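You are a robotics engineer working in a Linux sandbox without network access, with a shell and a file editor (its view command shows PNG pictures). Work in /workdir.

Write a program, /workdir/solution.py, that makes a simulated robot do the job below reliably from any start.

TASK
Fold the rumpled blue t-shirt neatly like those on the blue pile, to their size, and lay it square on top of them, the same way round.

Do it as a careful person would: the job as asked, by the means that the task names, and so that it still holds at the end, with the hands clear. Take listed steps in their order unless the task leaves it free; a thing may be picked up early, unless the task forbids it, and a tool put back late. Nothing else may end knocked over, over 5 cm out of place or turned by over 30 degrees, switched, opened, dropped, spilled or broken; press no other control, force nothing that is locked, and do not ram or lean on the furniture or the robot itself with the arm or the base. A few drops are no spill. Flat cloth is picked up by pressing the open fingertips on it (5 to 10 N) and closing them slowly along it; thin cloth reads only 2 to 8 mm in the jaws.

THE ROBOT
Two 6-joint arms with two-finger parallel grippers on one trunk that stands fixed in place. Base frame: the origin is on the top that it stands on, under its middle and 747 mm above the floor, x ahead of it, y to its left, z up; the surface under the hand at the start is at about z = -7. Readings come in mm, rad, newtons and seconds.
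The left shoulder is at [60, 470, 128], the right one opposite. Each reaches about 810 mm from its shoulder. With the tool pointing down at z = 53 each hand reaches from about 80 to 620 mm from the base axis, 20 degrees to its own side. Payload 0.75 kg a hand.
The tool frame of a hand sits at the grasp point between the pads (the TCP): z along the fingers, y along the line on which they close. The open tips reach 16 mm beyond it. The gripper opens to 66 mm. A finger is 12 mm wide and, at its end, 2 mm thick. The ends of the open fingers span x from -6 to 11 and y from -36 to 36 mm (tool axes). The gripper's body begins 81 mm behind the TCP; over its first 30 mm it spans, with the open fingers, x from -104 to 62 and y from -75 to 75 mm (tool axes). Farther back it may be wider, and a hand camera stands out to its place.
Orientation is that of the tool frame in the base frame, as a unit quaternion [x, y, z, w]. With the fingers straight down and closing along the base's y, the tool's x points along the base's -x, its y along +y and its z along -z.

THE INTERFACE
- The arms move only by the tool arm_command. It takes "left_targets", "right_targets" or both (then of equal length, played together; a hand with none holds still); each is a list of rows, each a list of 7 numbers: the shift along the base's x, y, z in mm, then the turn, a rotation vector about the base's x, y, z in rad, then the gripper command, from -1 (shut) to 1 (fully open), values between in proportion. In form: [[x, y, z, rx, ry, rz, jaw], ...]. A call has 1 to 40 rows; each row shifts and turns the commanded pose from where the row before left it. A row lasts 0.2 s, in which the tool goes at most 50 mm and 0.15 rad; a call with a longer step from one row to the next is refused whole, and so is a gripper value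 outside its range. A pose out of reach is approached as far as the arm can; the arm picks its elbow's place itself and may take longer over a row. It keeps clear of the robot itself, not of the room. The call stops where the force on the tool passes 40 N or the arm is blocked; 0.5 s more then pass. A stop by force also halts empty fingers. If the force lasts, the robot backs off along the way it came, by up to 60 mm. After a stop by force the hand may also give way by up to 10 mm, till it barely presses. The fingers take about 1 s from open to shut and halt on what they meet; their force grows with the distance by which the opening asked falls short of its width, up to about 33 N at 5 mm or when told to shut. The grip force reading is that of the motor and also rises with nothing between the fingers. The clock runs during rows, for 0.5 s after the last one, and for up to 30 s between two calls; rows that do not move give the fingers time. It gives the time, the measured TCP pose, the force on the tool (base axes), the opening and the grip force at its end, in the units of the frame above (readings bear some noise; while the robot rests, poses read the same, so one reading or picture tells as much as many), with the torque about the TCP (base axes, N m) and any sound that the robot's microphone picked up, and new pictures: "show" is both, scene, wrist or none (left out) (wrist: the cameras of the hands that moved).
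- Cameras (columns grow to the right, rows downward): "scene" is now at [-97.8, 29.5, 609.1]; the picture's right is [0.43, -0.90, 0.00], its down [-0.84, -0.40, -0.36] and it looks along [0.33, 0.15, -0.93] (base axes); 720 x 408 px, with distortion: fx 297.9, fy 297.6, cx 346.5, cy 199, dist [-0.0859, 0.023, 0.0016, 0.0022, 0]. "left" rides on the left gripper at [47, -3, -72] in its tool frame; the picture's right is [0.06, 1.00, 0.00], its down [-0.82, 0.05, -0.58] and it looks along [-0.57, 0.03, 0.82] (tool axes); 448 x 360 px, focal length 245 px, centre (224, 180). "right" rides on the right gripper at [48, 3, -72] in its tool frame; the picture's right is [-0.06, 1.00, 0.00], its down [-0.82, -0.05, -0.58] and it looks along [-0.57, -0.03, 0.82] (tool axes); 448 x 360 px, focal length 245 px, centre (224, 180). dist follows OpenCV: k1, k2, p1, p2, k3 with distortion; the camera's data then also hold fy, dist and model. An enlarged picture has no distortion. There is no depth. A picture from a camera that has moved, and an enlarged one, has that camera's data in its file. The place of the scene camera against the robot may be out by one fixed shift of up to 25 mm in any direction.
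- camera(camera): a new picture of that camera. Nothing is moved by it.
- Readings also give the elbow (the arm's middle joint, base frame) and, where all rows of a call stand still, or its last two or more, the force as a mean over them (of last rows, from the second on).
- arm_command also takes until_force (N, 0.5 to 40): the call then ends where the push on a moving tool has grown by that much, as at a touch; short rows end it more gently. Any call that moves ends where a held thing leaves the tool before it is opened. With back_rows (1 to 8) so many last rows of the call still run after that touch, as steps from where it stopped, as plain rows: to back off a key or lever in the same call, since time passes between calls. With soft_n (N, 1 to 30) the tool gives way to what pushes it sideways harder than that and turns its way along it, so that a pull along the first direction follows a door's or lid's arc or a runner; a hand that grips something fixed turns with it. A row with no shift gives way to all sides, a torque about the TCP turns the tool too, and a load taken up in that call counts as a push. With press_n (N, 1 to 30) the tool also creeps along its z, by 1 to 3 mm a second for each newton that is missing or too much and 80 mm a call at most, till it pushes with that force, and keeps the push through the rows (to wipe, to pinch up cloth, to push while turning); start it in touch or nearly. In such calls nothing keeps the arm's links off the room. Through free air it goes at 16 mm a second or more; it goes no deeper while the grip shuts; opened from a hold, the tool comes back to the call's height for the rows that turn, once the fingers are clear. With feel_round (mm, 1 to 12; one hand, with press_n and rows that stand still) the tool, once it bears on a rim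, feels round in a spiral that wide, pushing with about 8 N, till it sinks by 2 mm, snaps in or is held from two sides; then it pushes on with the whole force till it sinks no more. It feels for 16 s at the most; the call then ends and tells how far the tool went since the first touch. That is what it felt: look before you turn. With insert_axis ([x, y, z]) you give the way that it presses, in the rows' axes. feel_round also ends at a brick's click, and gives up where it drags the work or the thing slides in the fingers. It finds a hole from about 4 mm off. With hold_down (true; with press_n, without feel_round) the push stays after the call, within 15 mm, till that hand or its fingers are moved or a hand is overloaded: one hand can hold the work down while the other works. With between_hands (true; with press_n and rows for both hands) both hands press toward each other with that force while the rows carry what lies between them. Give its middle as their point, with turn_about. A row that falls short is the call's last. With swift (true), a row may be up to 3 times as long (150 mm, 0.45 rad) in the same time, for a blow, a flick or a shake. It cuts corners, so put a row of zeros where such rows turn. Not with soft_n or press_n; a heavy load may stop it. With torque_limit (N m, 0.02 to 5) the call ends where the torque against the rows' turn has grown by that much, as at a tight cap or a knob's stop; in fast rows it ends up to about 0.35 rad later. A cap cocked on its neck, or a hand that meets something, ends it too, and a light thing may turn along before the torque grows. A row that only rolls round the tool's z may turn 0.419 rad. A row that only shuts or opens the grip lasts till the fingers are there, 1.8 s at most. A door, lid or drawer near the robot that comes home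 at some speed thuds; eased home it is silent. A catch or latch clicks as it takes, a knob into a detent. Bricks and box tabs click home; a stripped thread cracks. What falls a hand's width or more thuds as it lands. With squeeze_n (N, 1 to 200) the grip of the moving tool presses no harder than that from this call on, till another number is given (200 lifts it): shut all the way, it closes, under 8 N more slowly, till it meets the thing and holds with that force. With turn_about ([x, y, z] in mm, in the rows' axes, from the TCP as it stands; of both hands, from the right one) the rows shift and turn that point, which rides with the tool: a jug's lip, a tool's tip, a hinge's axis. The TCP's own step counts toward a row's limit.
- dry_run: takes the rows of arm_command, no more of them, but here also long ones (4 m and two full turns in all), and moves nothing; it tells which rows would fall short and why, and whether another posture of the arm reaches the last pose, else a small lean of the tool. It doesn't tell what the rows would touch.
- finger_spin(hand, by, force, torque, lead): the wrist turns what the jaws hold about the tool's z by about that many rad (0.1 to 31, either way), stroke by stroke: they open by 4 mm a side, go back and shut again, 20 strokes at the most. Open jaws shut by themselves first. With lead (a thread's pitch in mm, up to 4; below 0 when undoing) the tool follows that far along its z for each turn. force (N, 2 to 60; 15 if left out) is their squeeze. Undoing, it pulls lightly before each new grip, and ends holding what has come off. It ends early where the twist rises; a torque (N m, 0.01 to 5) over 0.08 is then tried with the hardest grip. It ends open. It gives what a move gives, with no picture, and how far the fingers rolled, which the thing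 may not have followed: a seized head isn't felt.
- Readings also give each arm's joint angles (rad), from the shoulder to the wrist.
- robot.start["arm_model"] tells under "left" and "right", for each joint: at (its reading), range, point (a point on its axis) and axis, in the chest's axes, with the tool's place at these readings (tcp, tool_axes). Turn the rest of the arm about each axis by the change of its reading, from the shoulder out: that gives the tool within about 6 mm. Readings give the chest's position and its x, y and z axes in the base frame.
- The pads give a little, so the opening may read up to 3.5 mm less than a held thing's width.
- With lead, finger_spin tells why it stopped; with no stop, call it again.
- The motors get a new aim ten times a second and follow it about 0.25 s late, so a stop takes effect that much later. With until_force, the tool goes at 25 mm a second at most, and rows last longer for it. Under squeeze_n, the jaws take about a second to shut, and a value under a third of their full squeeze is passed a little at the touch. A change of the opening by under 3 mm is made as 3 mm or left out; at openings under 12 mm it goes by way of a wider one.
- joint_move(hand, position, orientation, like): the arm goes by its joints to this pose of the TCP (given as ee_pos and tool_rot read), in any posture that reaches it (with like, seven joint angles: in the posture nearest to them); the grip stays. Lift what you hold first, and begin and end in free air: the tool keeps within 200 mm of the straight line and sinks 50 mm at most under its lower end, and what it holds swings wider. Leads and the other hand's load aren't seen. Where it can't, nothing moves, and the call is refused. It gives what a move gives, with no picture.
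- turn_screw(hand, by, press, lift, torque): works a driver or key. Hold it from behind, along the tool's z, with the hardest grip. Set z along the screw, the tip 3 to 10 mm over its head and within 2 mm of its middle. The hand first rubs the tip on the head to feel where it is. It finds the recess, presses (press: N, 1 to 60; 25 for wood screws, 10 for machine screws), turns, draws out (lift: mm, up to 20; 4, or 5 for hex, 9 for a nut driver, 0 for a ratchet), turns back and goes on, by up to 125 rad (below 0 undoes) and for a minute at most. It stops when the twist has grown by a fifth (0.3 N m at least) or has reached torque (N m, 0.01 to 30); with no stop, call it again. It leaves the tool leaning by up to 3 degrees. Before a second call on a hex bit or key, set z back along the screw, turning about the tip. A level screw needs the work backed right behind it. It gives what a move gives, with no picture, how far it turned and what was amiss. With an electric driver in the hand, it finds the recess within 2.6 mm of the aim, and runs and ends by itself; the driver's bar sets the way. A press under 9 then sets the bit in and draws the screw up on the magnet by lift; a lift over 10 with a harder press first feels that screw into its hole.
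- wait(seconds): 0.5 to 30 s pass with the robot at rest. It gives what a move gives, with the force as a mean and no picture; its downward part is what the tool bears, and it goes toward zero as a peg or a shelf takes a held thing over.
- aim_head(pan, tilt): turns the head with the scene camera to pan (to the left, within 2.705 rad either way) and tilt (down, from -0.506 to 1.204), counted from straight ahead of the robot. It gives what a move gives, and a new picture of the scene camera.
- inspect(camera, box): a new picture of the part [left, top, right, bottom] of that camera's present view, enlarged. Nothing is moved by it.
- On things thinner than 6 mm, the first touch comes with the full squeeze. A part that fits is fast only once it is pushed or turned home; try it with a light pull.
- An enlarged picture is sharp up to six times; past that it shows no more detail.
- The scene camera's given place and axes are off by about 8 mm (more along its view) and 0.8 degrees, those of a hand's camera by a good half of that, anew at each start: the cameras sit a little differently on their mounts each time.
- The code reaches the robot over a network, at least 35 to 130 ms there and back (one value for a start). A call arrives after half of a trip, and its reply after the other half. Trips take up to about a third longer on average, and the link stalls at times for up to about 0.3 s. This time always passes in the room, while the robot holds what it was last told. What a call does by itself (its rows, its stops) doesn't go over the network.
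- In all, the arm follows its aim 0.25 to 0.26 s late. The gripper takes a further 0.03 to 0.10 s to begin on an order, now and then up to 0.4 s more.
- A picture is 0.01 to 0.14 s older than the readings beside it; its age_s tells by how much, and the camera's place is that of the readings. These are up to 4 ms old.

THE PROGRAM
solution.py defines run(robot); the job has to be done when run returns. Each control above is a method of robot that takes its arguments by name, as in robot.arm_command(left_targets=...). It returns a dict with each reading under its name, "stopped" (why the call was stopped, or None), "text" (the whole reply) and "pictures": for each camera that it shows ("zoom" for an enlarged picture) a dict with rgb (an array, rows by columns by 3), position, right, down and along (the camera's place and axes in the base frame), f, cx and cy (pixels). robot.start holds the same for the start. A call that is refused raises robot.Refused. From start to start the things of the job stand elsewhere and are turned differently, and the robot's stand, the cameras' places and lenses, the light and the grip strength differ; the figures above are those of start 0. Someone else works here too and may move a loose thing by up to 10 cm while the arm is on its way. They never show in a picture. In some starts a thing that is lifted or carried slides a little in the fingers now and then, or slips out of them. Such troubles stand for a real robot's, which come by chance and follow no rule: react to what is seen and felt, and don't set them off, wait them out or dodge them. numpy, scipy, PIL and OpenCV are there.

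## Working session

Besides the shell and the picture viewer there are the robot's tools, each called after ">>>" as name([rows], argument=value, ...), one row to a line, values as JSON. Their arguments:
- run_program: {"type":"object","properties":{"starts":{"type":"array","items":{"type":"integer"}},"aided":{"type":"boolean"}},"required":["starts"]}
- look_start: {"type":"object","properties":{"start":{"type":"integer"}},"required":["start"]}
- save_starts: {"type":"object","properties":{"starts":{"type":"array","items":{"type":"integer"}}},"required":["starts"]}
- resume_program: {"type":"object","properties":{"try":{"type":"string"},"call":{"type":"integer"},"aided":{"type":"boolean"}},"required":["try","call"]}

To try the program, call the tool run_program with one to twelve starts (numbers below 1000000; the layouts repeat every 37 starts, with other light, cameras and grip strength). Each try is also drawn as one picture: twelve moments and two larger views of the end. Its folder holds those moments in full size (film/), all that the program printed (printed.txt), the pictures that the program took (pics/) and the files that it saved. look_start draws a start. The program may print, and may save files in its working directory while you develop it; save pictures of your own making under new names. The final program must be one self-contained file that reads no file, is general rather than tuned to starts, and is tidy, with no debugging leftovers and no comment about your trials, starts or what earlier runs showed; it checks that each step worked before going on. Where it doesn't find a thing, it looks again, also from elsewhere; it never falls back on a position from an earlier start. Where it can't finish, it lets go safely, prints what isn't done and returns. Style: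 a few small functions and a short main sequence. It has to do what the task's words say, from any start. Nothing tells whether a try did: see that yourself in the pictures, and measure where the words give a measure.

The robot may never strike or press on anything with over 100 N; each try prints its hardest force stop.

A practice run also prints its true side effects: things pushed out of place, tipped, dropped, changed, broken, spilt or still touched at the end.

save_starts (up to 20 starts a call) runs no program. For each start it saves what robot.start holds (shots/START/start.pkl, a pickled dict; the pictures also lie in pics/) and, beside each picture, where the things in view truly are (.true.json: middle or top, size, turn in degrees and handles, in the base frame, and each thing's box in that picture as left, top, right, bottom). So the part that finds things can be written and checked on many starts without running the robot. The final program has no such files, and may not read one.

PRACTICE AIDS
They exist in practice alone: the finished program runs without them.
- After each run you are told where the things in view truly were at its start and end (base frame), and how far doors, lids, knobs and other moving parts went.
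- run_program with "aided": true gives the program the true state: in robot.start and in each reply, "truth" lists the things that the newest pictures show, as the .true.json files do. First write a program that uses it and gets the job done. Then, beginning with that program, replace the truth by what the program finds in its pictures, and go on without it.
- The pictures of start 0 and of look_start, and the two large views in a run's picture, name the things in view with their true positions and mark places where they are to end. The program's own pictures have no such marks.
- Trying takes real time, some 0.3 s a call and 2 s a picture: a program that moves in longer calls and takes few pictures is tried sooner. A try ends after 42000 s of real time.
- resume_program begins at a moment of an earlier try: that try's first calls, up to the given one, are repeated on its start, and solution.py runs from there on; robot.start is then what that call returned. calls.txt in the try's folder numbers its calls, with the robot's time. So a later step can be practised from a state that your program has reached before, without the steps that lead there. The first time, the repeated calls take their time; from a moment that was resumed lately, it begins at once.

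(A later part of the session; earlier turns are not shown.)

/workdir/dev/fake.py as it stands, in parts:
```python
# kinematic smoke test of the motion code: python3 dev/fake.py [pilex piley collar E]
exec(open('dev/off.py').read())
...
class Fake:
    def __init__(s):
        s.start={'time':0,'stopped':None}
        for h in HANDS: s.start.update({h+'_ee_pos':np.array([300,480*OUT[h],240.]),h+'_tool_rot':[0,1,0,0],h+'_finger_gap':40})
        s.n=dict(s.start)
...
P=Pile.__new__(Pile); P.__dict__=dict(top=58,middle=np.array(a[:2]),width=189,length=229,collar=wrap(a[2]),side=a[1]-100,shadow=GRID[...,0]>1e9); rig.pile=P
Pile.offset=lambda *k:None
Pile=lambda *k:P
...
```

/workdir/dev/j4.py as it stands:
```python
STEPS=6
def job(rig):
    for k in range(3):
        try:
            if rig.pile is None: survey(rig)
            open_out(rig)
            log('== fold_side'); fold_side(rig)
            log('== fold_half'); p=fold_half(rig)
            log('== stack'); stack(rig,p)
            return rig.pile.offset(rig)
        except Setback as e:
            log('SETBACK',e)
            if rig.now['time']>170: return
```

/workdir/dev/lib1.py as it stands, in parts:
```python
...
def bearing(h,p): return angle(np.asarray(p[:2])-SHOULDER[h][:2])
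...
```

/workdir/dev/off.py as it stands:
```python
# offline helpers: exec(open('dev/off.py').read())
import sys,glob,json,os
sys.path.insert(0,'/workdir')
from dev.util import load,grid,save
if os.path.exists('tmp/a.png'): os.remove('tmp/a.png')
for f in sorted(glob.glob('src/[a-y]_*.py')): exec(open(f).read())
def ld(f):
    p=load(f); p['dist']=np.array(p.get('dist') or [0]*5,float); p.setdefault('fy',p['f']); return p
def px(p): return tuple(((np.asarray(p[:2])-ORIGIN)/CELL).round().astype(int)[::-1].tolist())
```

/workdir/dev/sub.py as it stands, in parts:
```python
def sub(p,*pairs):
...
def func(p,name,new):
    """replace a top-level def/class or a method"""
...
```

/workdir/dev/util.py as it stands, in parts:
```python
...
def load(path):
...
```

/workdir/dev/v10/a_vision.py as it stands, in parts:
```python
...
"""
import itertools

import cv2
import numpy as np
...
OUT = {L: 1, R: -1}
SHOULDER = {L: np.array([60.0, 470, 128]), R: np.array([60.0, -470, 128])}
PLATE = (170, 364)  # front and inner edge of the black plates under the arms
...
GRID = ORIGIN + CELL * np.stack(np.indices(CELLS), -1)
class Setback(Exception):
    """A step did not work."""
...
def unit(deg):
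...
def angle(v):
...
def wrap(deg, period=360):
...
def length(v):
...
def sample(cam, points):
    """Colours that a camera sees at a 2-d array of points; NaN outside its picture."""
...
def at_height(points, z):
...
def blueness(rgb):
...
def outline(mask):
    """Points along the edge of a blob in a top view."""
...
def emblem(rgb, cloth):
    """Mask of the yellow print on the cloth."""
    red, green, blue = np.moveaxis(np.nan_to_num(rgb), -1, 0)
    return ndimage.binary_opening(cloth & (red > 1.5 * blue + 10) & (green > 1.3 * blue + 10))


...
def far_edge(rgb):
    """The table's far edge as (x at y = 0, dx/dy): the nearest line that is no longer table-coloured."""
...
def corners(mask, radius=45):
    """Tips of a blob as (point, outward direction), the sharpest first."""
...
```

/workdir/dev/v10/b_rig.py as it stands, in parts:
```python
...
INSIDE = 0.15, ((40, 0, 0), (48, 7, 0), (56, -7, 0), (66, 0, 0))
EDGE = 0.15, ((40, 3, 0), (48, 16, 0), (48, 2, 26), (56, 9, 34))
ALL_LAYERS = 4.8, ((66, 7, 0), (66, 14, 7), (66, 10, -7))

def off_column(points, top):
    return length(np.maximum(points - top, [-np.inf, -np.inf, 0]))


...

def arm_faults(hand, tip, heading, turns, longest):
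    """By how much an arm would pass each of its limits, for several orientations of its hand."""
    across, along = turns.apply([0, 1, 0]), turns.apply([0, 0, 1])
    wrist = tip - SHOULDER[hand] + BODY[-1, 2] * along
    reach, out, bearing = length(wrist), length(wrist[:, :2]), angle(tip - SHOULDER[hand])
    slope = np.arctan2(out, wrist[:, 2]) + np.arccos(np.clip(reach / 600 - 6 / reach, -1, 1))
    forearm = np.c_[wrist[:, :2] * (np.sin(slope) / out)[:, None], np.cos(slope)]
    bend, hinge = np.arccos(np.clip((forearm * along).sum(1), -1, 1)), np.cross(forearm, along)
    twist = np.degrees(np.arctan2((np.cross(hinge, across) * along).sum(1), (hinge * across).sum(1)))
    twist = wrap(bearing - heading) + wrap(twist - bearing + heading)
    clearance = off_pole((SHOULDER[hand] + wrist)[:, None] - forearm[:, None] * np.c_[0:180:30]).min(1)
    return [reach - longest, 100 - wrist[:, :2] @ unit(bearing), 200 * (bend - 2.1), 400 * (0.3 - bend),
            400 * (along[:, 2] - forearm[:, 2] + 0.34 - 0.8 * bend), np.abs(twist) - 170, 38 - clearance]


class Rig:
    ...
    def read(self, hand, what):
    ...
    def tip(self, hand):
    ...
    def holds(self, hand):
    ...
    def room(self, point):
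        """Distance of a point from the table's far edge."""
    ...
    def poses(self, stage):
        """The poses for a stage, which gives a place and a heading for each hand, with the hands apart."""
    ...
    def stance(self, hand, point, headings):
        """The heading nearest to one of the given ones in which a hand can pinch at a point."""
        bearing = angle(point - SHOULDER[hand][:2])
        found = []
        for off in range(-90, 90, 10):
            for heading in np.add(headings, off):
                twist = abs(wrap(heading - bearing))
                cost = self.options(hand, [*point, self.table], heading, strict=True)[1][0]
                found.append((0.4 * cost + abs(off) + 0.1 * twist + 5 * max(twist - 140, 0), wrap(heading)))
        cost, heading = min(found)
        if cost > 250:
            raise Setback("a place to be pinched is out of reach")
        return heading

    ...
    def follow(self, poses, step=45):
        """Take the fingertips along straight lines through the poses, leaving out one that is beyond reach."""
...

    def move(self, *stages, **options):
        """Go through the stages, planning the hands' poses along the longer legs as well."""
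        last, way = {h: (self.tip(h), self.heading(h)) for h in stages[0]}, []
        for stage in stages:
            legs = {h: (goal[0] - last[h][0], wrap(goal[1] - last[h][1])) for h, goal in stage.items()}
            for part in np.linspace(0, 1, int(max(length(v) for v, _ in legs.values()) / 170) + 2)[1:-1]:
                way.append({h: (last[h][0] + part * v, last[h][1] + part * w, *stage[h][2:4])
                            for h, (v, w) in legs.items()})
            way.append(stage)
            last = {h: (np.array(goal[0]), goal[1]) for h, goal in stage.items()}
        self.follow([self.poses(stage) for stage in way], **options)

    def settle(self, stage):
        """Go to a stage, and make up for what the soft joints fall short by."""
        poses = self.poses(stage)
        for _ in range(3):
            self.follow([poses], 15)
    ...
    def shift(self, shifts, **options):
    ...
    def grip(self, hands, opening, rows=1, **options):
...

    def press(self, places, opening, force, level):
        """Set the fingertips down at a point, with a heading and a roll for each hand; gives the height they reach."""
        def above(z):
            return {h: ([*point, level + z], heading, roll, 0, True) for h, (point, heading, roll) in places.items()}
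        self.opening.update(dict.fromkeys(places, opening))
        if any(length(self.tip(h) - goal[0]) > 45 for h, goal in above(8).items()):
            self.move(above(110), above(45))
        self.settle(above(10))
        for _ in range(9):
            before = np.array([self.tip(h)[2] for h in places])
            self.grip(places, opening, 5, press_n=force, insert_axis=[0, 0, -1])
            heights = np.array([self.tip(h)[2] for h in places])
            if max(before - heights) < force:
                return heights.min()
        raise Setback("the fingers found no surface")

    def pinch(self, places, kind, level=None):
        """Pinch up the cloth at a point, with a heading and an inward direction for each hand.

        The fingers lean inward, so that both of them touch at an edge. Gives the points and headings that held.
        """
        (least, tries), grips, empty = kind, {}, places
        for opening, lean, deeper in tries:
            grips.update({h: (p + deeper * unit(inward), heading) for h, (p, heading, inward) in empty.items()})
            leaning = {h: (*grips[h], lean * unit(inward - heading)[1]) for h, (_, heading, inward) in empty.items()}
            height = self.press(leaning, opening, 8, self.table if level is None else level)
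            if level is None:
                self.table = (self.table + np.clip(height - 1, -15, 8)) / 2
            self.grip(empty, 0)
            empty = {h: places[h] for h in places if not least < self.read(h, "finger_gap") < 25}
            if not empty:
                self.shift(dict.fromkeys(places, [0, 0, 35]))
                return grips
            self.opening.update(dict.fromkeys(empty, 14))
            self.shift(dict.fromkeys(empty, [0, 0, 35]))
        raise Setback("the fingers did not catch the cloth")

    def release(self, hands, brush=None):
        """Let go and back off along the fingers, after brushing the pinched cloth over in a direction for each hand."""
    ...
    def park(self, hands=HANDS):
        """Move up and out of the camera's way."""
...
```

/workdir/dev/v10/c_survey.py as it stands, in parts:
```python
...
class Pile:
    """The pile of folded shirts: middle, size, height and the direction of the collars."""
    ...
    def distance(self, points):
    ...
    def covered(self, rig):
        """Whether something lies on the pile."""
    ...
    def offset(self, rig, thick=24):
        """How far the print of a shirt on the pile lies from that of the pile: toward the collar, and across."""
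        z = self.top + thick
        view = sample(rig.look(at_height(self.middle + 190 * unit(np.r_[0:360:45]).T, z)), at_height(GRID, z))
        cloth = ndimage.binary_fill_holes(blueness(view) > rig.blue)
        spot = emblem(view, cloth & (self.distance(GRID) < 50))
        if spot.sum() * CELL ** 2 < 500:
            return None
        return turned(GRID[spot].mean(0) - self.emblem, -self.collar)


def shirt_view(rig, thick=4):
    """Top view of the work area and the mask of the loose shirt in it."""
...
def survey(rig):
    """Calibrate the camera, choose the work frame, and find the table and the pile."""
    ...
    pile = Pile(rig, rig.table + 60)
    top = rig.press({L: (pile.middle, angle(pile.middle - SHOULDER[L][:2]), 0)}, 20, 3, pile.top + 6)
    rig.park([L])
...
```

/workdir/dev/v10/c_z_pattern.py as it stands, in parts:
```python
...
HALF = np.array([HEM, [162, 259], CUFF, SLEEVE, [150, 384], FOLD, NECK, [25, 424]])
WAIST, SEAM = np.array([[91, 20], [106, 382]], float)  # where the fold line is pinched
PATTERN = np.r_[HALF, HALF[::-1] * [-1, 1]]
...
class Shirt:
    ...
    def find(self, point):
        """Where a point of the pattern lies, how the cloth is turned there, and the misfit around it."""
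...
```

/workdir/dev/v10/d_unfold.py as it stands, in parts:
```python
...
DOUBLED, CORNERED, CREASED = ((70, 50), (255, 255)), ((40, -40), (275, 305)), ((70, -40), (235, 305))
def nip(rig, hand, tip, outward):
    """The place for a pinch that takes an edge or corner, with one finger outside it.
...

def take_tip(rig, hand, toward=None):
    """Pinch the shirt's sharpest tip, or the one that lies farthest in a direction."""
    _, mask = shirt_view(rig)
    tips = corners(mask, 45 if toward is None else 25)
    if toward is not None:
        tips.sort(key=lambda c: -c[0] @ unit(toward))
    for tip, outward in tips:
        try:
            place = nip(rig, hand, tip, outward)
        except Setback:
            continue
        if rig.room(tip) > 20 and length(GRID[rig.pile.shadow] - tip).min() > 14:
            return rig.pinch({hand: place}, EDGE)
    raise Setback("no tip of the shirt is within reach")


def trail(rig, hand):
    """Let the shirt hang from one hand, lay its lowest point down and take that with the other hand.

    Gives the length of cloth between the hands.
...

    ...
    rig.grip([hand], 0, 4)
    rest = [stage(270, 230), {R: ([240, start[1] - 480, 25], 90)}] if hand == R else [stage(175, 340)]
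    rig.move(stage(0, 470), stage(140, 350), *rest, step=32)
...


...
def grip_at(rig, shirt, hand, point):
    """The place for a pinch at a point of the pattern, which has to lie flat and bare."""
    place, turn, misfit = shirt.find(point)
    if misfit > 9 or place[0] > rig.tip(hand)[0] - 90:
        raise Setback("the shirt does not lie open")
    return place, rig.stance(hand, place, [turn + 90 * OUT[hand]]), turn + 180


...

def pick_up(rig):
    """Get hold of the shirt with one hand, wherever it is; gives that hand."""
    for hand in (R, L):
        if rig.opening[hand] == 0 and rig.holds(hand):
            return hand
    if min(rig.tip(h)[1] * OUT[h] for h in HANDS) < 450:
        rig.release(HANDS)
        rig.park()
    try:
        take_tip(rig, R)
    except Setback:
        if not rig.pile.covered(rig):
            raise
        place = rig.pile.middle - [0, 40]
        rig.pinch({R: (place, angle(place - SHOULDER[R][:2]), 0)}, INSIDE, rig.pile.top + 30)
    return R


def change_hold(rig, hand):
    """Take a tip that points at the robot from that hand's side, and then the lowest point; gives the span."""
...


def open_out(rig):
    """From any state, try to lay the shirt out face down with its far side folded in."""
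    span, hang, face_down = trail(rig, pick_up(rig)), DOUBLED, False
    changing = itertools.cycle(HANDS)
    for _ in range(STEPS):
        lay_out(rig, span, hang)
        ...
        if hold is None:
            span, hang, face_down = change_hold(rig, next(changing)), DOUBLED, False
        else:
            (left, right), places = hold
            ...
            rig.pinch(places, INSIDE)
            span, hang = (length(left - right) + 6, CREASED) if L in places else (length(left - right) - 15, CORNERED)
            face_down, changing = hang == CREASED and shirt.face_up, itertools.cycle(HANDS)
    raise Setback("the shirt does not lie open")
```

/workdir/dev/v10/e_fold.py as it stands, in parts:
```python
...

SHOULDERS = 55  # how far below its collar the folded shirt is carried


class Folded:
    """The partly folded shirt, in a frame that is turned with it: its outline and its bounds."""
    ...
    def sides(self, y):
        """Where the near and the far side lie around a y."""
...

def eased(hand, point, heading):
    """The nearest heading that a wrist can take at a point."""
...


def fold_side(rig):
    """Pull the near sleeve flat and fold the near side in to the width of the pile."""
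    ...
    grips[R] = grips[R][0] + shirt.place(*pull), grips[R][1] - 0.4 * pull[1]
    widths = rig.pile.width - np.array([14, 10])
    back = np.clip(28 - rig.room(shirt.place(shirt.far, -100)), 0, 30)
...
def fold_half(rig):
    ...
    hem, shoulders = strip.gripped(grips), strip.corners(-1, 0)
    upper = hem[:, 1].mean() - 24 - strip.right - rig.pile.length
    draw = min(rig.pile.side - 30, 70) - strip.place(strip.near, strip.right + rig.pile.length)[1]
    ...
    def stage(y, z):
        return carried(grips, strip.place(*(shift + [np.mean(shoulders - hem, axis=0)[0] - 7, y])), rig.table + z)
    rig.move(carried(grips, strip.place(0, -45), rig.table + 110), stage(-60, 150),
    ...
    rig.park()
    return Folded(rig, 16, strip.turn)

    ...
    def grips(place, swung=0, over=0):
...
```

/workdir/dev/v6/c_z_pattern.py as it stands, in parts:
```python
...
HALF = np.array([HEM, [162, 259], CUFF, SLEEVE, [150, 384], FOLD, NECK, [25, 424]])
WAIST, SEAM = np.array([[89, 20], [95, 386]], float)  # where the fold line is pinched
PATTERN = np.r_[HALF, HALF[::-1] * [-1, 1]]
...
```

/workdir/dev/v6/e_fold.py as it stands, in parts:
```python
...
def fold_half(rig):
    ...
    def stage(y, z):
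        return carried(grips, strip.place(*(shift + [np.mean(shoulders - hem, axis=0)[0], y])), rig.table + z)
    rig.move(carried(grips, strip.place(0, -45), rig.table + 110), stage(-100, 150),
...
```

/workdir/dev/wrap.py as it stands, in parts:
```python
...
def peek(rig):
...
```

View /workdir/tmp/a.png

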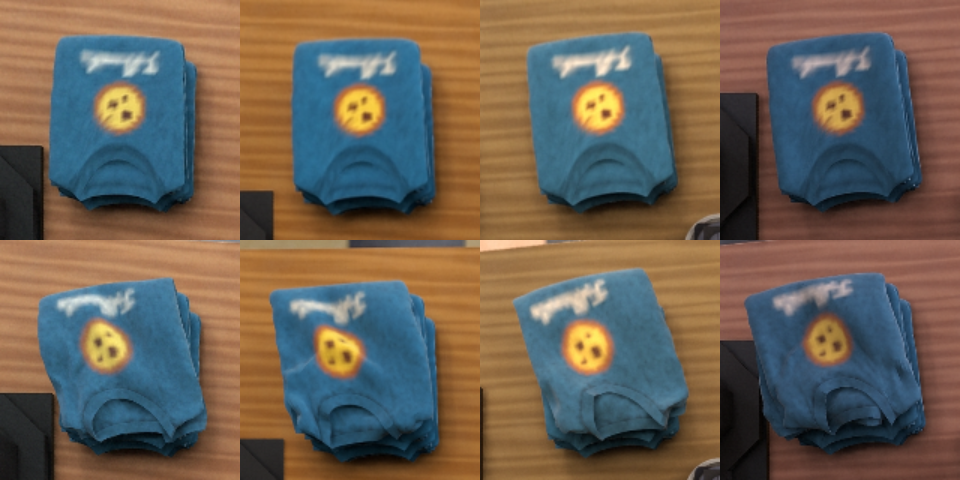

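```bash
cd /workdir && cat > /tmp/ed.py <<'EOF'
exec(open('dev/sub.py').read())
B='src/b_rig.py'
func(B,'press','''
    def press(self, places, opening, force, level):
        """Set the fingertips down at a point, with a heading and a roll for each hand; gives the height they reach."""
        def above(z):
            return {h: ([*point, level + z], heading, roll, 0, True) for h, (point, heading, roll) in places.items()}
        self.opening.update(dict.fromkeys(places, opening))
        if any(length(self.tip(h) - goal[0]) > 60 for h, goal in above(45).items()):
            self.move(above(110), above(45))
        self.settle(above(10))
        still = 0
        for _ in range(12):
            before = np.array([self.tip(h)[2] for h in places])
            self.grip(places, opening, 5, press_n=force, insert_axis=[0, 0, -1])
            heights = np.array([self.tip(h)[2] for h in places])
            still = still + 1 if max(before - heights) < 3 else 0
            if still > 1 or all(self.read(h, "force")[2] > force + (0 if still else 6) for h in places):
                return heights.min()
        raise Setback("the fingers found no surface")
''')
func(B,'pinch','''
    def pinch(self, places, kind, level=None):
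        """Pinch up the cloth at a point, with a heading and an inward direction for each hand.

        The fingers lean inward, so that both of them touch at an edge. Gives the points and headings that held.
        """
        (least, tries), grips, empty = kind, {}, places
        for opening, lean, deeper in tries:
            grips.update({h: (p + deeper * unit(inward), heading) for h, (p, heading, inward) in empty.items()})
            leaning = {h: (*grips[h], lean * unit(inward - heading)[1]) for h, (_, heading, inward) in empty.items()}
            height = self.press(leaning, opening, 8, self.table if level is None else level)
            self.grip(empty, 0)
            empty = {h: places[h] for h in places if not least < self.read(h, "finger_gap") < 25}
            if not empty:
                self.table += np.clip(height - 1 - self.table, -8, 4) / 2 * (level is None)
                self.shift(dict.fromkeys(places, [0, 0, 35]))
                return grips
            self.opening.update(dict.fromkeys(empty, 14))
            self.shift(dict.fromkeys(empty, [0, 0, 75]))
        raise Setback("the fingers did not catch the cloth")
''')
sub(B,'''def arm_faults(''','''def off_plates(point):
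    """Distance of a place on the table from the plates, which the arms keep their fingers away from."""
    return length(np.maximum([point[0] - PLATE[0], PLATE[1] - abs(point[1])], 0))


def arm_faults(''',
'''        if cost > 250:''','''        if cost > 250 or off_plates(point) < 22:''')
A='src/a_vision.py'
sub(A,'''    return ndimage.binary_opening(cloth & (red''','''    cloth = ndimage.binary_fill_holes(ndimage.binary_closing(cloth, iterations=2))
    return ndimage.binary_opening(cloth & (red''')
EOF
python3 /tmp/ed.py; ls shots | tr '\n' ' '; ls runs | grep -c .; ls runs/018_start* -d | head -3; cat dev/tipclass.py; python3 - <<'EOF'
import glob,json
f=sorted(glob.glob('/workdir/shots/*/pics/*scene*.true.json')+glob.glob('/workdir/shots/*/*.true.json'))
print(len(f),f[:2]); print(open(f[0]).read()[:1500])
EOF
```

```text
0 1 10 11 12 13 14 15 16 17 18 19 2 20 21 22 23 24 25 26 27 28 29 3 30 31 32 33 34 35 36 4 5 6 7 8 9 164
runs/018_start37
runs/018_start38
runs/018_start39
exec(open('dev/off.py').read())
import re
ims=[]
for d in sorted(glob.glob('runs/03[3-9]_*')+glob.glob('runs/04[5-9]_*')):
    ls=open(d+'/log.txt').read().split('\n')
    for i,l in enumerate(ls):
        if l.startswith('HOLD') and l.endswith('None'):
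            p=[x for x in ls[:i] if ' T[' in x][-1]; n=int(re.search(r'#(\d+)',p)[1])+1; T=np.array(eval(p.split(' T')[-1]))
            try: z=np.load(f'{d}/m{n:03d}.npz')
            except: continue
            m=z['mask']; tips=sorted(corners(m,35),key=lambda c:-c[0]@unit(170)); t=tips[0][0]
            ds=sorted(length(q-t) for q,_ in corners(m,30) if length(q-t)>30)
            hem=length(T[:2,:2]-t).min()
            im=np.ascontiguousarray(z['view']); 
            for q,_ in corners(m,30): cv2.circle(im,px(q),3,(255,255,0),-1)
            cv2.circle(im,px(t),5,(255,0,0) if ds[0]<112 else (0,255,0),-1)
            im=np.ascontiguousarray(cv2.resize(im[::-1,::-1][110:330,190:480],None,fx=.55,fy=.55,interpolation=cv2.INTER_AREA))
            cv2.putText(im,f'{d[6:8]}:{d[-2:]} h{hem:.0f} d{ds[0]:.0f}',(2,116),0,.38,(255,255,255),1); ims.append(im)
print(len(ims)); save('tmp/a.png',grid(ims,9))
37 ['/workdir/shots/0/pics/000_scene.true.json', '/workdir/shots/1/pics/000_scene.true.json']
{"time_s": 0.0, "things": [{"name": "rumpled blue t-shirt", "centre": [189.0, 171.0, 18.0], "corners": [[110.0, 109.0, 24.0], [264.0, 58.0, 0.0], [249.0, 269.0, 0.0], [90.0, 232.0, -2.0]], "top_z": 66.0, "own_corners": [[205.0, 160.0, -6.0], [186.0, 224.0, -6.0], [173.0, 264.0, -2.0], [236.0, 83.0, -6.0]], "lies_open": 0.24, "neck": [217.0, 282.0, -6.0], "box": [291, 122, 406, 204]}, {"name": "folded blue t-shirt", "centre": [135.0, -229.0, 45.0], "size": [189.0, 229.0, 21.0], "yaw": -93.0, "tilt": 0, "foot_top_z": [34.0, 55.0], "box": [463, 197, 575, 330]}, {"name": "folded blue t-shirt", "centre": [148.0, -231.0, 23.0], "size": [189.0, 229.0, 21.0], "yaw": -92.0, "tilt": 0, "foot_top_z": [11.0, 36.0], "box": [461, 199, 491, 298]}, {"name": "folded blue t-shirt", "centre": [139.0, -227.0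, 3.0], "size": [189.0, 229.0, 21.0], "yaw": -94.0, "tilt": 0, "foot_top_z": [-10.0, 15.0], "box": [452, 203, 533, 328]}]}
```

```bash
cd /workdir && cat > dev/layouts.py <<'EOF'
exec(open('dev/off.py').read())
out={}
for k in range(37):
    T=json.load(open(f'shots/{k}/pics/000_scene.true.json'))['things']
    for c in('left','right'):
        try: T+=json.load(open(f'shots/{k}/pics/000_{c}.true.json'))['things']
        except Exception: pass
    P=[t for t in T if t['name'].startswith('folded blue')]; H=[t for t in T if 'own_corners' in t]
    if not P: print(k,'no pile'); continue
    p=max(P,key=lambda t:t['centre'][2]); m=np.sign(p['centre'][1])
    cam=ld(f'shots/{k}/pics/000_scene.png'); 
    try: E=far_edge(sample(cam,at_height(GRID,-4)))
    except Exception: E=(0,0)
    out[k]=[p['centre'][0],abs(p['centre'][1]),wrap((p['yaw']+90)*m),E[0],round(E[1]*m,2),H[0]['centre'][0],H[0]['centre'][1]*m]
json.dump(out,open('dev/layouts.json','w'))
print('; '.join(f"{k}:"+','.join(f'{x:g}' for x in v[:5]) for k,v in out.items()))
EOF
python3 dev/layouts.py 2>/dev/null
```

```text
18 no pile
35 no pile
0:135,229,3,648,-0.07; 1:255,279,-180,480,-0.02; 2:184,232,177,416,0.05; 3:240,218,-179,476,-0.03; 4:138,195,4,652,-0.08; 5:203,244,-176,448,-0.04; 6:137,192,-178,384,-0.03; 7:121,224,6,656,-0.11; 8:176,163,-174,416,-0.11; 9:160,225,4,752,0.2; 10:198,261,-180,452,-0.01; 11:204,158,-178,420,-0.03; 12:155,195,174,332,-0.01; 13:172,247,-177,416,-0.05; 14:257,242,174,464,0.1; 15:179,178,-7,668,0.18; 16:175,239,-179,396,-0.03; 17:209,201,-175,432,-0.1; 19:49,183,-177,276,-0.08; 20:168,249,-179,388,-0.02; 21:237,298,-177,480,-0.05; 22:202,172,-180,440,0; 23:114,224,-174,356,-0.11; 24:77,239,-178,300,-0.04; 25:268,308,179,480,0.01; 26:188,191,-179,416,0; 27:124,239,1,628,0.01; 28:199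,168,-177,428,-0.07; 29:241,240,-180,444,-0.01; 30:188,239,179,416,0; 31:229,207,174,428,0.08; 32:122,195,-175,360,-0.1; 33:216,239,-176,464,-0.08; 34:233,211,175,448,0.08; 36:210,226,179,424,0.02
```

```bash
cd /workdir && cat > /tmp/ed.py <<'EOF'
exec(open('dev/sub.py').read())
D='src/d_unfold.py'; E='src/e_fold.py'; C='src/c_survey.py'
func(D,'take_tip','''
def take_tip(rig, hand, toward=None):
    """Pinch the shirt's sharpest tip, or the one that lies farthest in a direction."""
    _, mask = shirt_view(rig)
    tips = corners(mask, 45 if toward is None else 25)
    if toward is not None:
        edge = outline(mask)
        ahead = edge @ unit(toward)
        tips.sort(key=lambda c: -c[0] @ unit(toward))
        tips.insert(sum(p @ unit(toward) > ahead.max() - 35 for p, _ in tips), (edge[ahead.argmax()], toward))
    for tip, outward in tips:
        try:
            place = nip(rig, hand, tip, outward)
        except Setback:
            continue
        if rig.room(tip) > 20 and length(GRID[rig.pile.shadow] - tip).min() > 14:
            return rig.pinch({hand: place}, EDGE)
    raise Setback("no tip of the shirt is within reach")
''')
sub(D,'[stage(175, 340)]','[stage(190, 300)]',
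'''    place, turn, misfit = shirt.find(point)
''','''    place, turn, misfit = shirt.find(point)
    while off_plates(place - [20, 0]) < 26:
        place = place + [0, 2]
''',
'''            span, hang = (length(left - right) + 6, CREASED) if L in places else (length(left - right) - 15, CORNERED)
            face_down, changing = hang == CREASED and shirt.face_up, itertools.cycle(HANDS)
''','''            span = length(left - right) - length(shirt.find(right)[0] - places[R][0])
            span, hang = (span + 6, CREASED) if L in places else (span - 15, CORNERED)
            face_down, changes = hang == CREASED and shirt.face_up, []
''',
'''    span, hang, face_down = trail(rig, pick_up(rig)), DOUBLED, False
    changing = itertools.cycle(HANDS)
''','''    pick_up(rig)
    span, hang, face_down, changes = trail(rig, R), DOUBLED, False, []
''',
'''            span, hang, face_down = change_hold(rig, next(changing)), DOUBLED, False
''','''            changes.append(change_hold(rig, changes[-2:] == [L, L]))
            span, hang, face_down = trail(rig, changes[-1]), DOUBLED, False
''')
func(D,'pick_up','''
def pick_up(rig):
    """Get hold of a tip of the shirt with the right hand, wherever it is."""
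    holding = [h for h in HANDS if rig.opening[h] == 0 and rig.holds(h)]
    if R in holding:
        return
    if not holding:
        if min(rig.tip(h)[1] * OUT[h] for h in HANDS) < 450:
            rig.release(HANDS)
            rig.park()
        if not rig.pile.covered(rig):
            return take_tip(rig, R)
        place = rig.pile.middle + 80 * unit(rig.pile.collar)
        rig.pinch({L: (place, angle(place - SHOULDER[L][:2]), 0)}, INSIDE, rig.pile.top + 30)
        rig.move({L: ([max(place[0], 150), place[1], 520], -72)})
    trail(rig, L)
''')
func(D,'change_hold','''
def change_hold(rig, stuck):
    """Take the tip that points at the robot: a sleeve with the right hand, a corner of the hem with the left."""
    _, mask = shirt_view(rig)
    tip = max((p for p, _ in corners(mask, 35)), key=lambda p: p @ unit(170))
    hand = R if stuck or any(30 < length(p - tip) < 105 for p, _ in corners(mask, 30)) else L
    rig.shift({L: [0, -45, 0]}, step=15)
    rig.release([hand])
    take_tip(rig, hand, 210 if stuck else 170)
    return hand
''')
sub('src/a_vision.py','import itertools\n\n','')
sub('src/c_z_pattern.py','[[91, 20]','[[89, 20]')
sub(C,'''        cloth = ndimage.binary_fill_holes(blueness(view) > rig.blue)
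        spot = emblem(view, cloth & (self.distance(GRID) < 50))
''','''        spot = emblem(view, (blueness(view) > rig.blue) & (self.distance(GRID) < 50) | (length(GRID - self.middle) < 70))
''')
sub(E,'np.array([14, 10])','np.array([22, 10])','- 24 - strip.right','- 30 - strip.right','axis=0)[0] - 7, y]','axis=0)[0], y]','Folded(rig, 16, strip.turn)','Folded(rig, 16)')
func(E,'stack','''
class Packet:
    """The folded shirt, carried by both sides near its collar.

    Facing is the direction in which its collar would point if it lay face down.
    """

    def __init__(self, rig, shirt):
        near, far = shirt.sides(shirt.right + SHOULDERS + 10)
        self.rig, self.place = rig, shirt.place((near + far) / 2, shirt.right + SHOULDERS)
        self.half, self.depth = (far - near) / 2 - 19, shirt.left - shirt.right - SHOULDERS
        self.facing = shirt.turn - 90
        self.sense = np.sign(wrap(rig.pile.collar + 180 - self.facing))
        self.twist = {L: 0, R: 90 - 90 * self.sense}

    def grips(self, place, wider=0):
        found = {}
        for h in HANDS:
            inward = self.facing - 90 * self.sense * OUT[h]
            point = place - (self.half + wider) * unit(inward)
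            found[h] = point, eased(h, point, self.facing + self.twist[h]), inward
        return found

    def stage(self, place, z, lean):
        return {h: ([*point, z], heading, *(lean * unit(inward - heading)[::-1]))
                for h, (point, heading, inward) in self.grips(place, 5).items()}

    def lift(self, level, toward, leans):
        """Raise it while going toward its fold, till it hangs free."""
        return [self.stage(self.place + back * unit(toward), level + z, lean)
                for back, z, lean in zip((30, 70), (80, 190), leans)]

    def lay(self, place, toward, level, lean):
        """Set its fold down, and lay the rest down in a direction, so that the hands end at a place."""
        def above(back, z):
            return self.stage(place - back * self.depth * unit(toward), level + z * self.depth, lean)
        self.rig.move(above(1.07, 1.22), step=25)
        self.rig.move(above(1.07, 0.93), step=12)
        self.rig.move(above(0.72, 0.82), above(0.45, 0.63), above(0.22, 0.38), step=20)
        self.rig.settle(above(0, 0.11))
        self.place = place

    def swing(self):
        """Pick it up and turn it about the upright, into line with the pile."""
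        rig, swing = self.rig, wrap(self.rig.pile.collar + 180 - self.facing)
        rig.pitch = {L: 20, R: 0}
        rig.pinch(self.grips(self.place), ALL_LAYERS)
        way = self.lift(rig.table, self.facing + 180, (10, 15))
        for _ in range(2):
            self.facing += swing / 2
            way.append(self.stage(FREE, rig.pile.top + self.depth + 30, 25))
        rig.move(*way, step=30)
        if self.twist[R]:
            self.lay(np.array([230, min(rig.pile.side - 140, -30)]), self.facing, rig.table, 12)
            rig.release([R])
            self.twist[R], rig.pitch[L] = 360, 20
            rig.pinch({R: self.grips(self.place, 2)[R]}, ALL_LAYERS)
            rig.move(*self.lift(rig.table, self.facing + 180, (10, 15)), step=30)

    def turn_over(self):
        """With the fingers leaning at each other, half a turn of both hands brings them round to the front."""
        way = []
        for part in (0, 1, 1, 1, 1):
            self.twist = {h: self.twist[h] - 45 * part * self.sense * OUT[h] for h in HANDS}
            way.append(self.stage(FREE, self.rig.pile.top + self.depth + 30, 50))
        self.rig.move(*way)


def stack(rig, shirt):
    """Turn the folded shirt over and lay it on the pile, fold first."""
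    pile = rig.pile = Pile(rig, rig.pile.top)
    packet = Packet(rig, shirt)
    packet.swing()
    peek(rig)
    packet.turn_over()
    peek(rig)
    packet.lay(pile.middle + (packet.depth - SHOULDERS) / 2 * unit(pile.collar), pile.collar, pile.top, 45)
    peek(rig)
    pile.offset(rig)
    rig.release(HANDS, {h: inward + 180 for h, (_, _, inward) in packet.grips(FREE).items()})
    rig.park()
''')
sub(E,'SHOULDERS = 55  # how far below its collar the folded shirt is carried\n','SHOULDERS = 55  # how far below its collar the folded shirt is carried\nFREE = np.array([240, 20])  # where both wrists have the most play\n')
sub('dev/fake.py',"Pile.offset=lambda *k:None","Pile.offset=lambda *k:None")
sub('dev/sum.sh','-*91,20','-*89,20')
EOF
python3 /tmp/ed.py && python3 dev/fake.py 135 229 3 620 | sed -n '/^stack/,/^lay/p'; python3 dev/fake.py 268 308 179 480 | sed -n '/^stack/,/^lay/p' | tail -16
```

```text
Traceback (most recent call last):
  File "/workdir/dev/fake.py", line 43, in <module>
    print('fold_side'); fold_side(rig)
                        ~~~~~~~~~^^^^^
  File "<string>", line 71, in fold_side
  File "<string>", line 250, in pinch
  File "<string>", line 237, in press
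  File "<string>", line 237, in <genexpr>
  File "<string>", line 61, in read
KeyError: 'left_force'
Traceback (most recent call last):
  File "/workdir/dev/fake.py", line 43, in <module>
    print('fold_side'); fold_side(rig)
                        ~~~~~~~~~^^^^^
  File "<string>", line 71, in fold_side
  File "<string>", line 250, in pinch
  File "<string>", line 237, in press
  File "<string>", line 237, in <genexpr>
  File "<string>", line 61, in read
KeyError: 'left_force'
```

```bash
cd /workdir && sed -i "s/h+'_finger_gap':40}/h+'_finger_gap':40,h+'_force':[0,0,20]}/" dev/fake.py && python3 dev/fake.py 135 229 3 620 | sed -n '/^stack/,/^lay/p' | sed 's/, /,/g'; python3 dev/fake.py 268 308 179 480 | sed -n '/^stack/,/^lay/p' | tail -15| sed 's/, /,/g'
```

```text
stack
   l [278,336,207] h-56 r5 p21 c0 | r [312,-384,208] h56 r5 p-0 c0
   l [256,192,175] h-68 r5 p21 c0 | r [324,-288,175] h68 r5 p-0 c0
   l [235,49,142] h-79 r5 p21 c0 | r [335,-191,142] h79 r5 p-0 c0
   l [213,-95,110] h-90 r7 p21 c0 | r [347,-95,110] h90 r7 p3 c0
   l [213,-95,45] h-90 r7 p21 c0 | r [347,-95,45] h90 r7 p3 c0
   l [213,-95,10] h-90 r7 p21 c0 | r [347,-95,10] h90 r7 p3 c0
   l [208,-65,82] h-90 r10 p21 c0 | r [352,-65,82] h90 r10 p-0 c0
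   l [208,-25,192] h-90 r15 p21 c0 | r [352,-25,192] h90 r10 p18 c10
   l [188,70,253] h-134 r25 p21 c0 | r [292,-30,253] h47 r25 p6 c1
   l [236,92,253] h-177 r25 p21 c0 | r [244,-52,253] h3 r25 p0 c0
   l [319,72,228] h-177 r15 p21 c1 | r [327,-72,228] h3 r10 p-0 c0
   l [403,51,203] h-177 r20 p6 c12 | r [410,-93,203] h3 r10 p-0 c0
   l [403,51,155] h-177 r15 p9 c4 | r [410,-93,155] h3 r10 p-0 c0
   l [345,48,137] h-177 r10 p21 c0 | r [352,-96,137] h3 r10 p-0 c0
   l [300,46,106] h-177 r10 p21 c0 | r [308,-98,106] h3 r10 p-0 c0
   l [262,44,65] h-177 r10 p21 c0 | r [270,-100,65] h3 r10 p-0 c0
   l [226,42,20] h-177 r10 p21 c0 | r [234,-102,20] h3 r10 p-0 c0
   r [234,-110,114] h3 r0 p-0 c0
   r [234,-99,112] h-177 r-7 p-0 c0
   r [234,-99,47] h-177 r-7 p-0 c0
   r [234,-99,12] h-177 r-7 p-0 c0
   l [256,43,84] h-177 r10 p21 c0 | r [264,-100,84] h-177 r-10 p-0 c0
   l [296,46,194] h-177 r15 p21 c0 | r [304,-98,194] h-177 r-15 p-0 c0
   l [236,92,253] h-177 r50 p21 c0 | r [244,-52,253] h-177 r-50 p-0 c0
   l [236,92,253] h-132 r35 p54 c0 | r [244,-52,253] h138 r-35 p36 c0
   l [236,92,253] h-87 r0 p69 c0 | r [244,-52,253] h93 r0 p51 c0
   l [236,92,253] h-42 r-35 p51 c0 | r [244,-52,253] h48 r35 p36 c0
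   l [236,92,253] h3 r-50 p21 c0 | r [244,-52,253] h3 r50 p-0 c0
   l [123,193,256] h3 r-45 p21 c0 | r [131,49,256] h3 r45 p-0 c0
   l [10,295,259] h3 r-40 p30 c4 | r [17,151,259] h3 r45 p-0 c0
   l [10,295,211] h3 r-35 p24 c8 | r [17,151,211] h3 r45 p-0 c0
   l [68,298,193] h3 r-30 p48 c36 | r [75,154,193] h3 r45 p-0 c0
   l [112,300,162] h3 r-20 p6 c52 | r [120,156,162] h3 r45 p-0 c0
   l [150,302,121] h3 r-35 p-12 c33 | r [157,158,121] h3 r45 p-0 c0
   l [186,304,76] h3 r-35 p3 c15 | r [194,160,76] h3 r45 p-0 c0
   l [180,367,166] h3 r0 p21 c0 | r [197,90,161] h3 r15 p3 c17
   l [180,367,166] h3 r0 p-0 c0 | r [197,90,161] h3 r15 p3 c17
   l [210,396,184] h-9 r0 p-0 c0 | r [223,-52,181] h14 r0 p-0 c0
   l [240,424,203] h-21 r0 p-0 c0 | r [249,-195,200] h24 r0 p-0 c0
   l [270,452,221] h-33 r0 p-0 c0 | r [274,-337,220] h34 r0 p-0 c0
   l [300,480,240] h-45 r0 p-0 c0 | r [300,-480,240] h45 r0 p-0 c0
lay
   l [241,92,253] h179 r50 p21 c0 | r [239,-52,253] h179 r-50 p-0 c0
   l [316,235,256] h-176 r40 p27 c1 | r [314,91,256] h179 r-45 p-0 c0
   l [391,378,259] h-172 r25 p27 c28 | r [388,234,259] h179 r-70 p-27 c1204
   l [391,378,211] h-172 r20 p36 c62 | r [388,234,211] h179 r-70 p-27 c688
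   l [333,379,193] h-174 r15 p6 c75 | r [331,235,193] h179 r-70 p-30 c69
   l [289,380,162] h-178 r15 p-9 c92 | r [286,236,162] h179 r-60 p-9 c19
   l [251,380,121] h179 r10 p3 c99 | r [248,236,121] h179 r-55 p-0 c8
   l [214,381,76] h179 r5 p21 c120 | r [212,237,76] h179 r-45 p-6 c1
   l [231,422,171] h179 r0 p21 c0 | r [206,167,161] h179 r-35 p-0 c92
   l [231,422,171] h179 r0 p-0 c0 | r [206,167,161] h179 r-35 p-0 c92
   l [248,437,188] h-147 r0 p-0 c0 | r [229,6,181] h146 r0 p-0 c0
   l [266,451,206] h-113 r0 p-0 c0 | r [253,-156,200] h112 r0 p-0 c0
   l [283,466,223] h-79 r0 p-0 c0 | r [276,-318,220] h78 r0 p-0 c0
   l [300,480,240] h-45 r0 p-0 c0 | r [300,-480,240] h45 r0 p-0 c0
lay
```

```bash
cd /workdir && cat > /tmp/ed.py <<'EOF'
exec(open('dev/sub.py').read())
B='src/b_rig.py'; E='src/e_fold.py'; D='src/d_unfold.py'; C='src/c_survey.py'
func(B,'move','''
    def move(self, *stages, **options):
        """Go through the stages, planning the hands' poses along the longer legs as well."""
        def unwound(hand, place, heading, *_):
            return np.array([*place, bearing(hand, place) + wrap(heading - bearing(hand, place))])
        last, way = {h: unwound(h, self.tip(h), self.heading(h)) for h in stages[0]}, []
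        for stage in stages:
            goals = {h: unwound(h, *goal) for h, goal in stage.items()}
            count = int(max(length((goals[h] - last[h]) / [170, 170, 170, 150]) for h in goals)) + 1
            for part in np.arange(1, count) / count:
                between = {h: last[h] + part * (goals[h] - last[h]) for h in goals}
                way.append({h: (v[:3], v[3], *stage[h][2:4]) for h, v in between.items()})
            way.append(stage)
            last = goals
        self.follow([self.poses(stage) for stage in way], **options)
''')
sub(B,'''def off_column(''','''def bearing(hand, point):
    """The direction of a point from the hand's shoulder."""
    return angle(point[:2] - SHOULDER[hand][:2])


def off_column(''',
'reach, out, bearing = length(wrist), length(wrist[:, :2]), angle(tip - SHOULDER[hand])','reach, out, ahead = length(wrist), length(wrist[:, :2]), bearing(hand, tip)',
'wrap(bearing - heading) + wrap(twist - bearing + heading)','wrap(ahead - heading) + wrap(twist - ahead + heading)',
'@ unit(bearing),','@ unit(ahead),',
'''        bearing = angle(point - SHOULDER[hand][:2])
''','','wrap(heading - bearing))','wrap(heading - bearing(hand, point)))')
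sub(C,'angle(pile.middle - SHOULDER[L][:2])','bearing(L, pile.middle)')
sub(D,'angle(place - SHOULDER[L][:2])','bearing(L, place)')
s=open(E).read(); i=s.index('def eased'); j=s.index('def fold_side'); open(E,'w').write(s[:i]+s[j:])
sub(E,'''            found[h] = point, eased(h, point, self.facing + self.twist[h]), inward
''','''            found[h] = point, np.clip(self.facing + self.twist[h], *(bearing(h, point) + np.r_[-156, 156])), inward
''','''    def stage(self, place, z, lean):
''','''    def stage(self, place, z, lean):
        out = self.grips(place)[R][0] - SHOULDER[R][:2]
        place = place - out * max(1 - (838 - 0.39 * z) / length(out), 0)
''')
EOF
python3 /tmp/ed.py && python3 dev/fake.py 135 229 3 620 | sed -n '/^stack/,/^lay/p' | sed 's/, /,/g' | sed -n 18,24p; python3 dev/fake.py 268 308 179 480 | sed -n '/^stack/,/^lay/p' | tail -15| sed 's/, /,/g' | head -6; grep -n "SHOULDER\[" src/*.py | cut -c1-120; python3 dev/mk.py dev/j4.py; grep -c "class Packet" solution.py; tail -3 solution.py
```

```text
   l [226,42,20] h-177 r10 p21 c0 | r [234,-102,20] h3 r10 p-0 c0
   r [234,-110,114] h3 r0 p-0 c0
   r [234,-104,113] h93 r-5 p-0 c0
   r [234,-99,112] h-177 r-7 p-0 c0
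   r [234,-99,47] h-177 r-7 p-0 c0
   r [234,-99,12] h-177 r-7 p-0 c0
   l [256,43,84] h-177 r10 p21 c0 | r [264,-100,84] h-177 r-10 p-0 c0
   l [241,92,253] h179 r50 p21 c0 | r [239,-52,253] h179 r-50 p-0 c0
   l [307,215,256] h-180 r40 p21 c2 | r [304,71,256] h179 r-45 p-0 c0
   l [372,338,259] h-179 r25 p30 c32 | r [370,194,259] h179 r-70 p-18 c55
   l [380,355,211] h-176 r20 p-3 c64 | r [377,211,211] h179 r-70 p-33 c74
   l [333,379,193] h-174 r15 p6 c75 | r [331,235,193] h179 r-70 p-30 c69
   l [289,380,162] h-178 r15 p-9 c92 | r [286,236,162] h179 r-60 p-9 c19
src/b_rig.py:18:    return angle(point[:2] - SHOULDER[hand][:2])
src/b_rig.py:38:    wrist = tip - SHOULDER[hand] + BODY[-1, 2] * along
src/b_rig.py:45:    clearance = off_pole((SHOULDER[hand] + wrist)[:, None] - forearm[:, None] * np.c_[0:180:30]).min(1)
src/b_rig.py:133:        gaps = [balls[..., 2] - 5, off_pole(balls), off_column(balls, SHOULDER[hand]) - 100]
src/d_unfold.py:76:        out = right - SHOULDER[R][:2]
src/e_fold.py:132:        out = self.grips(place)[R][0] - SHOULDER[R][:2]
1
        except Setback as e:
            log('SETBACK',e)
            if rig.now['time']>170: return
```

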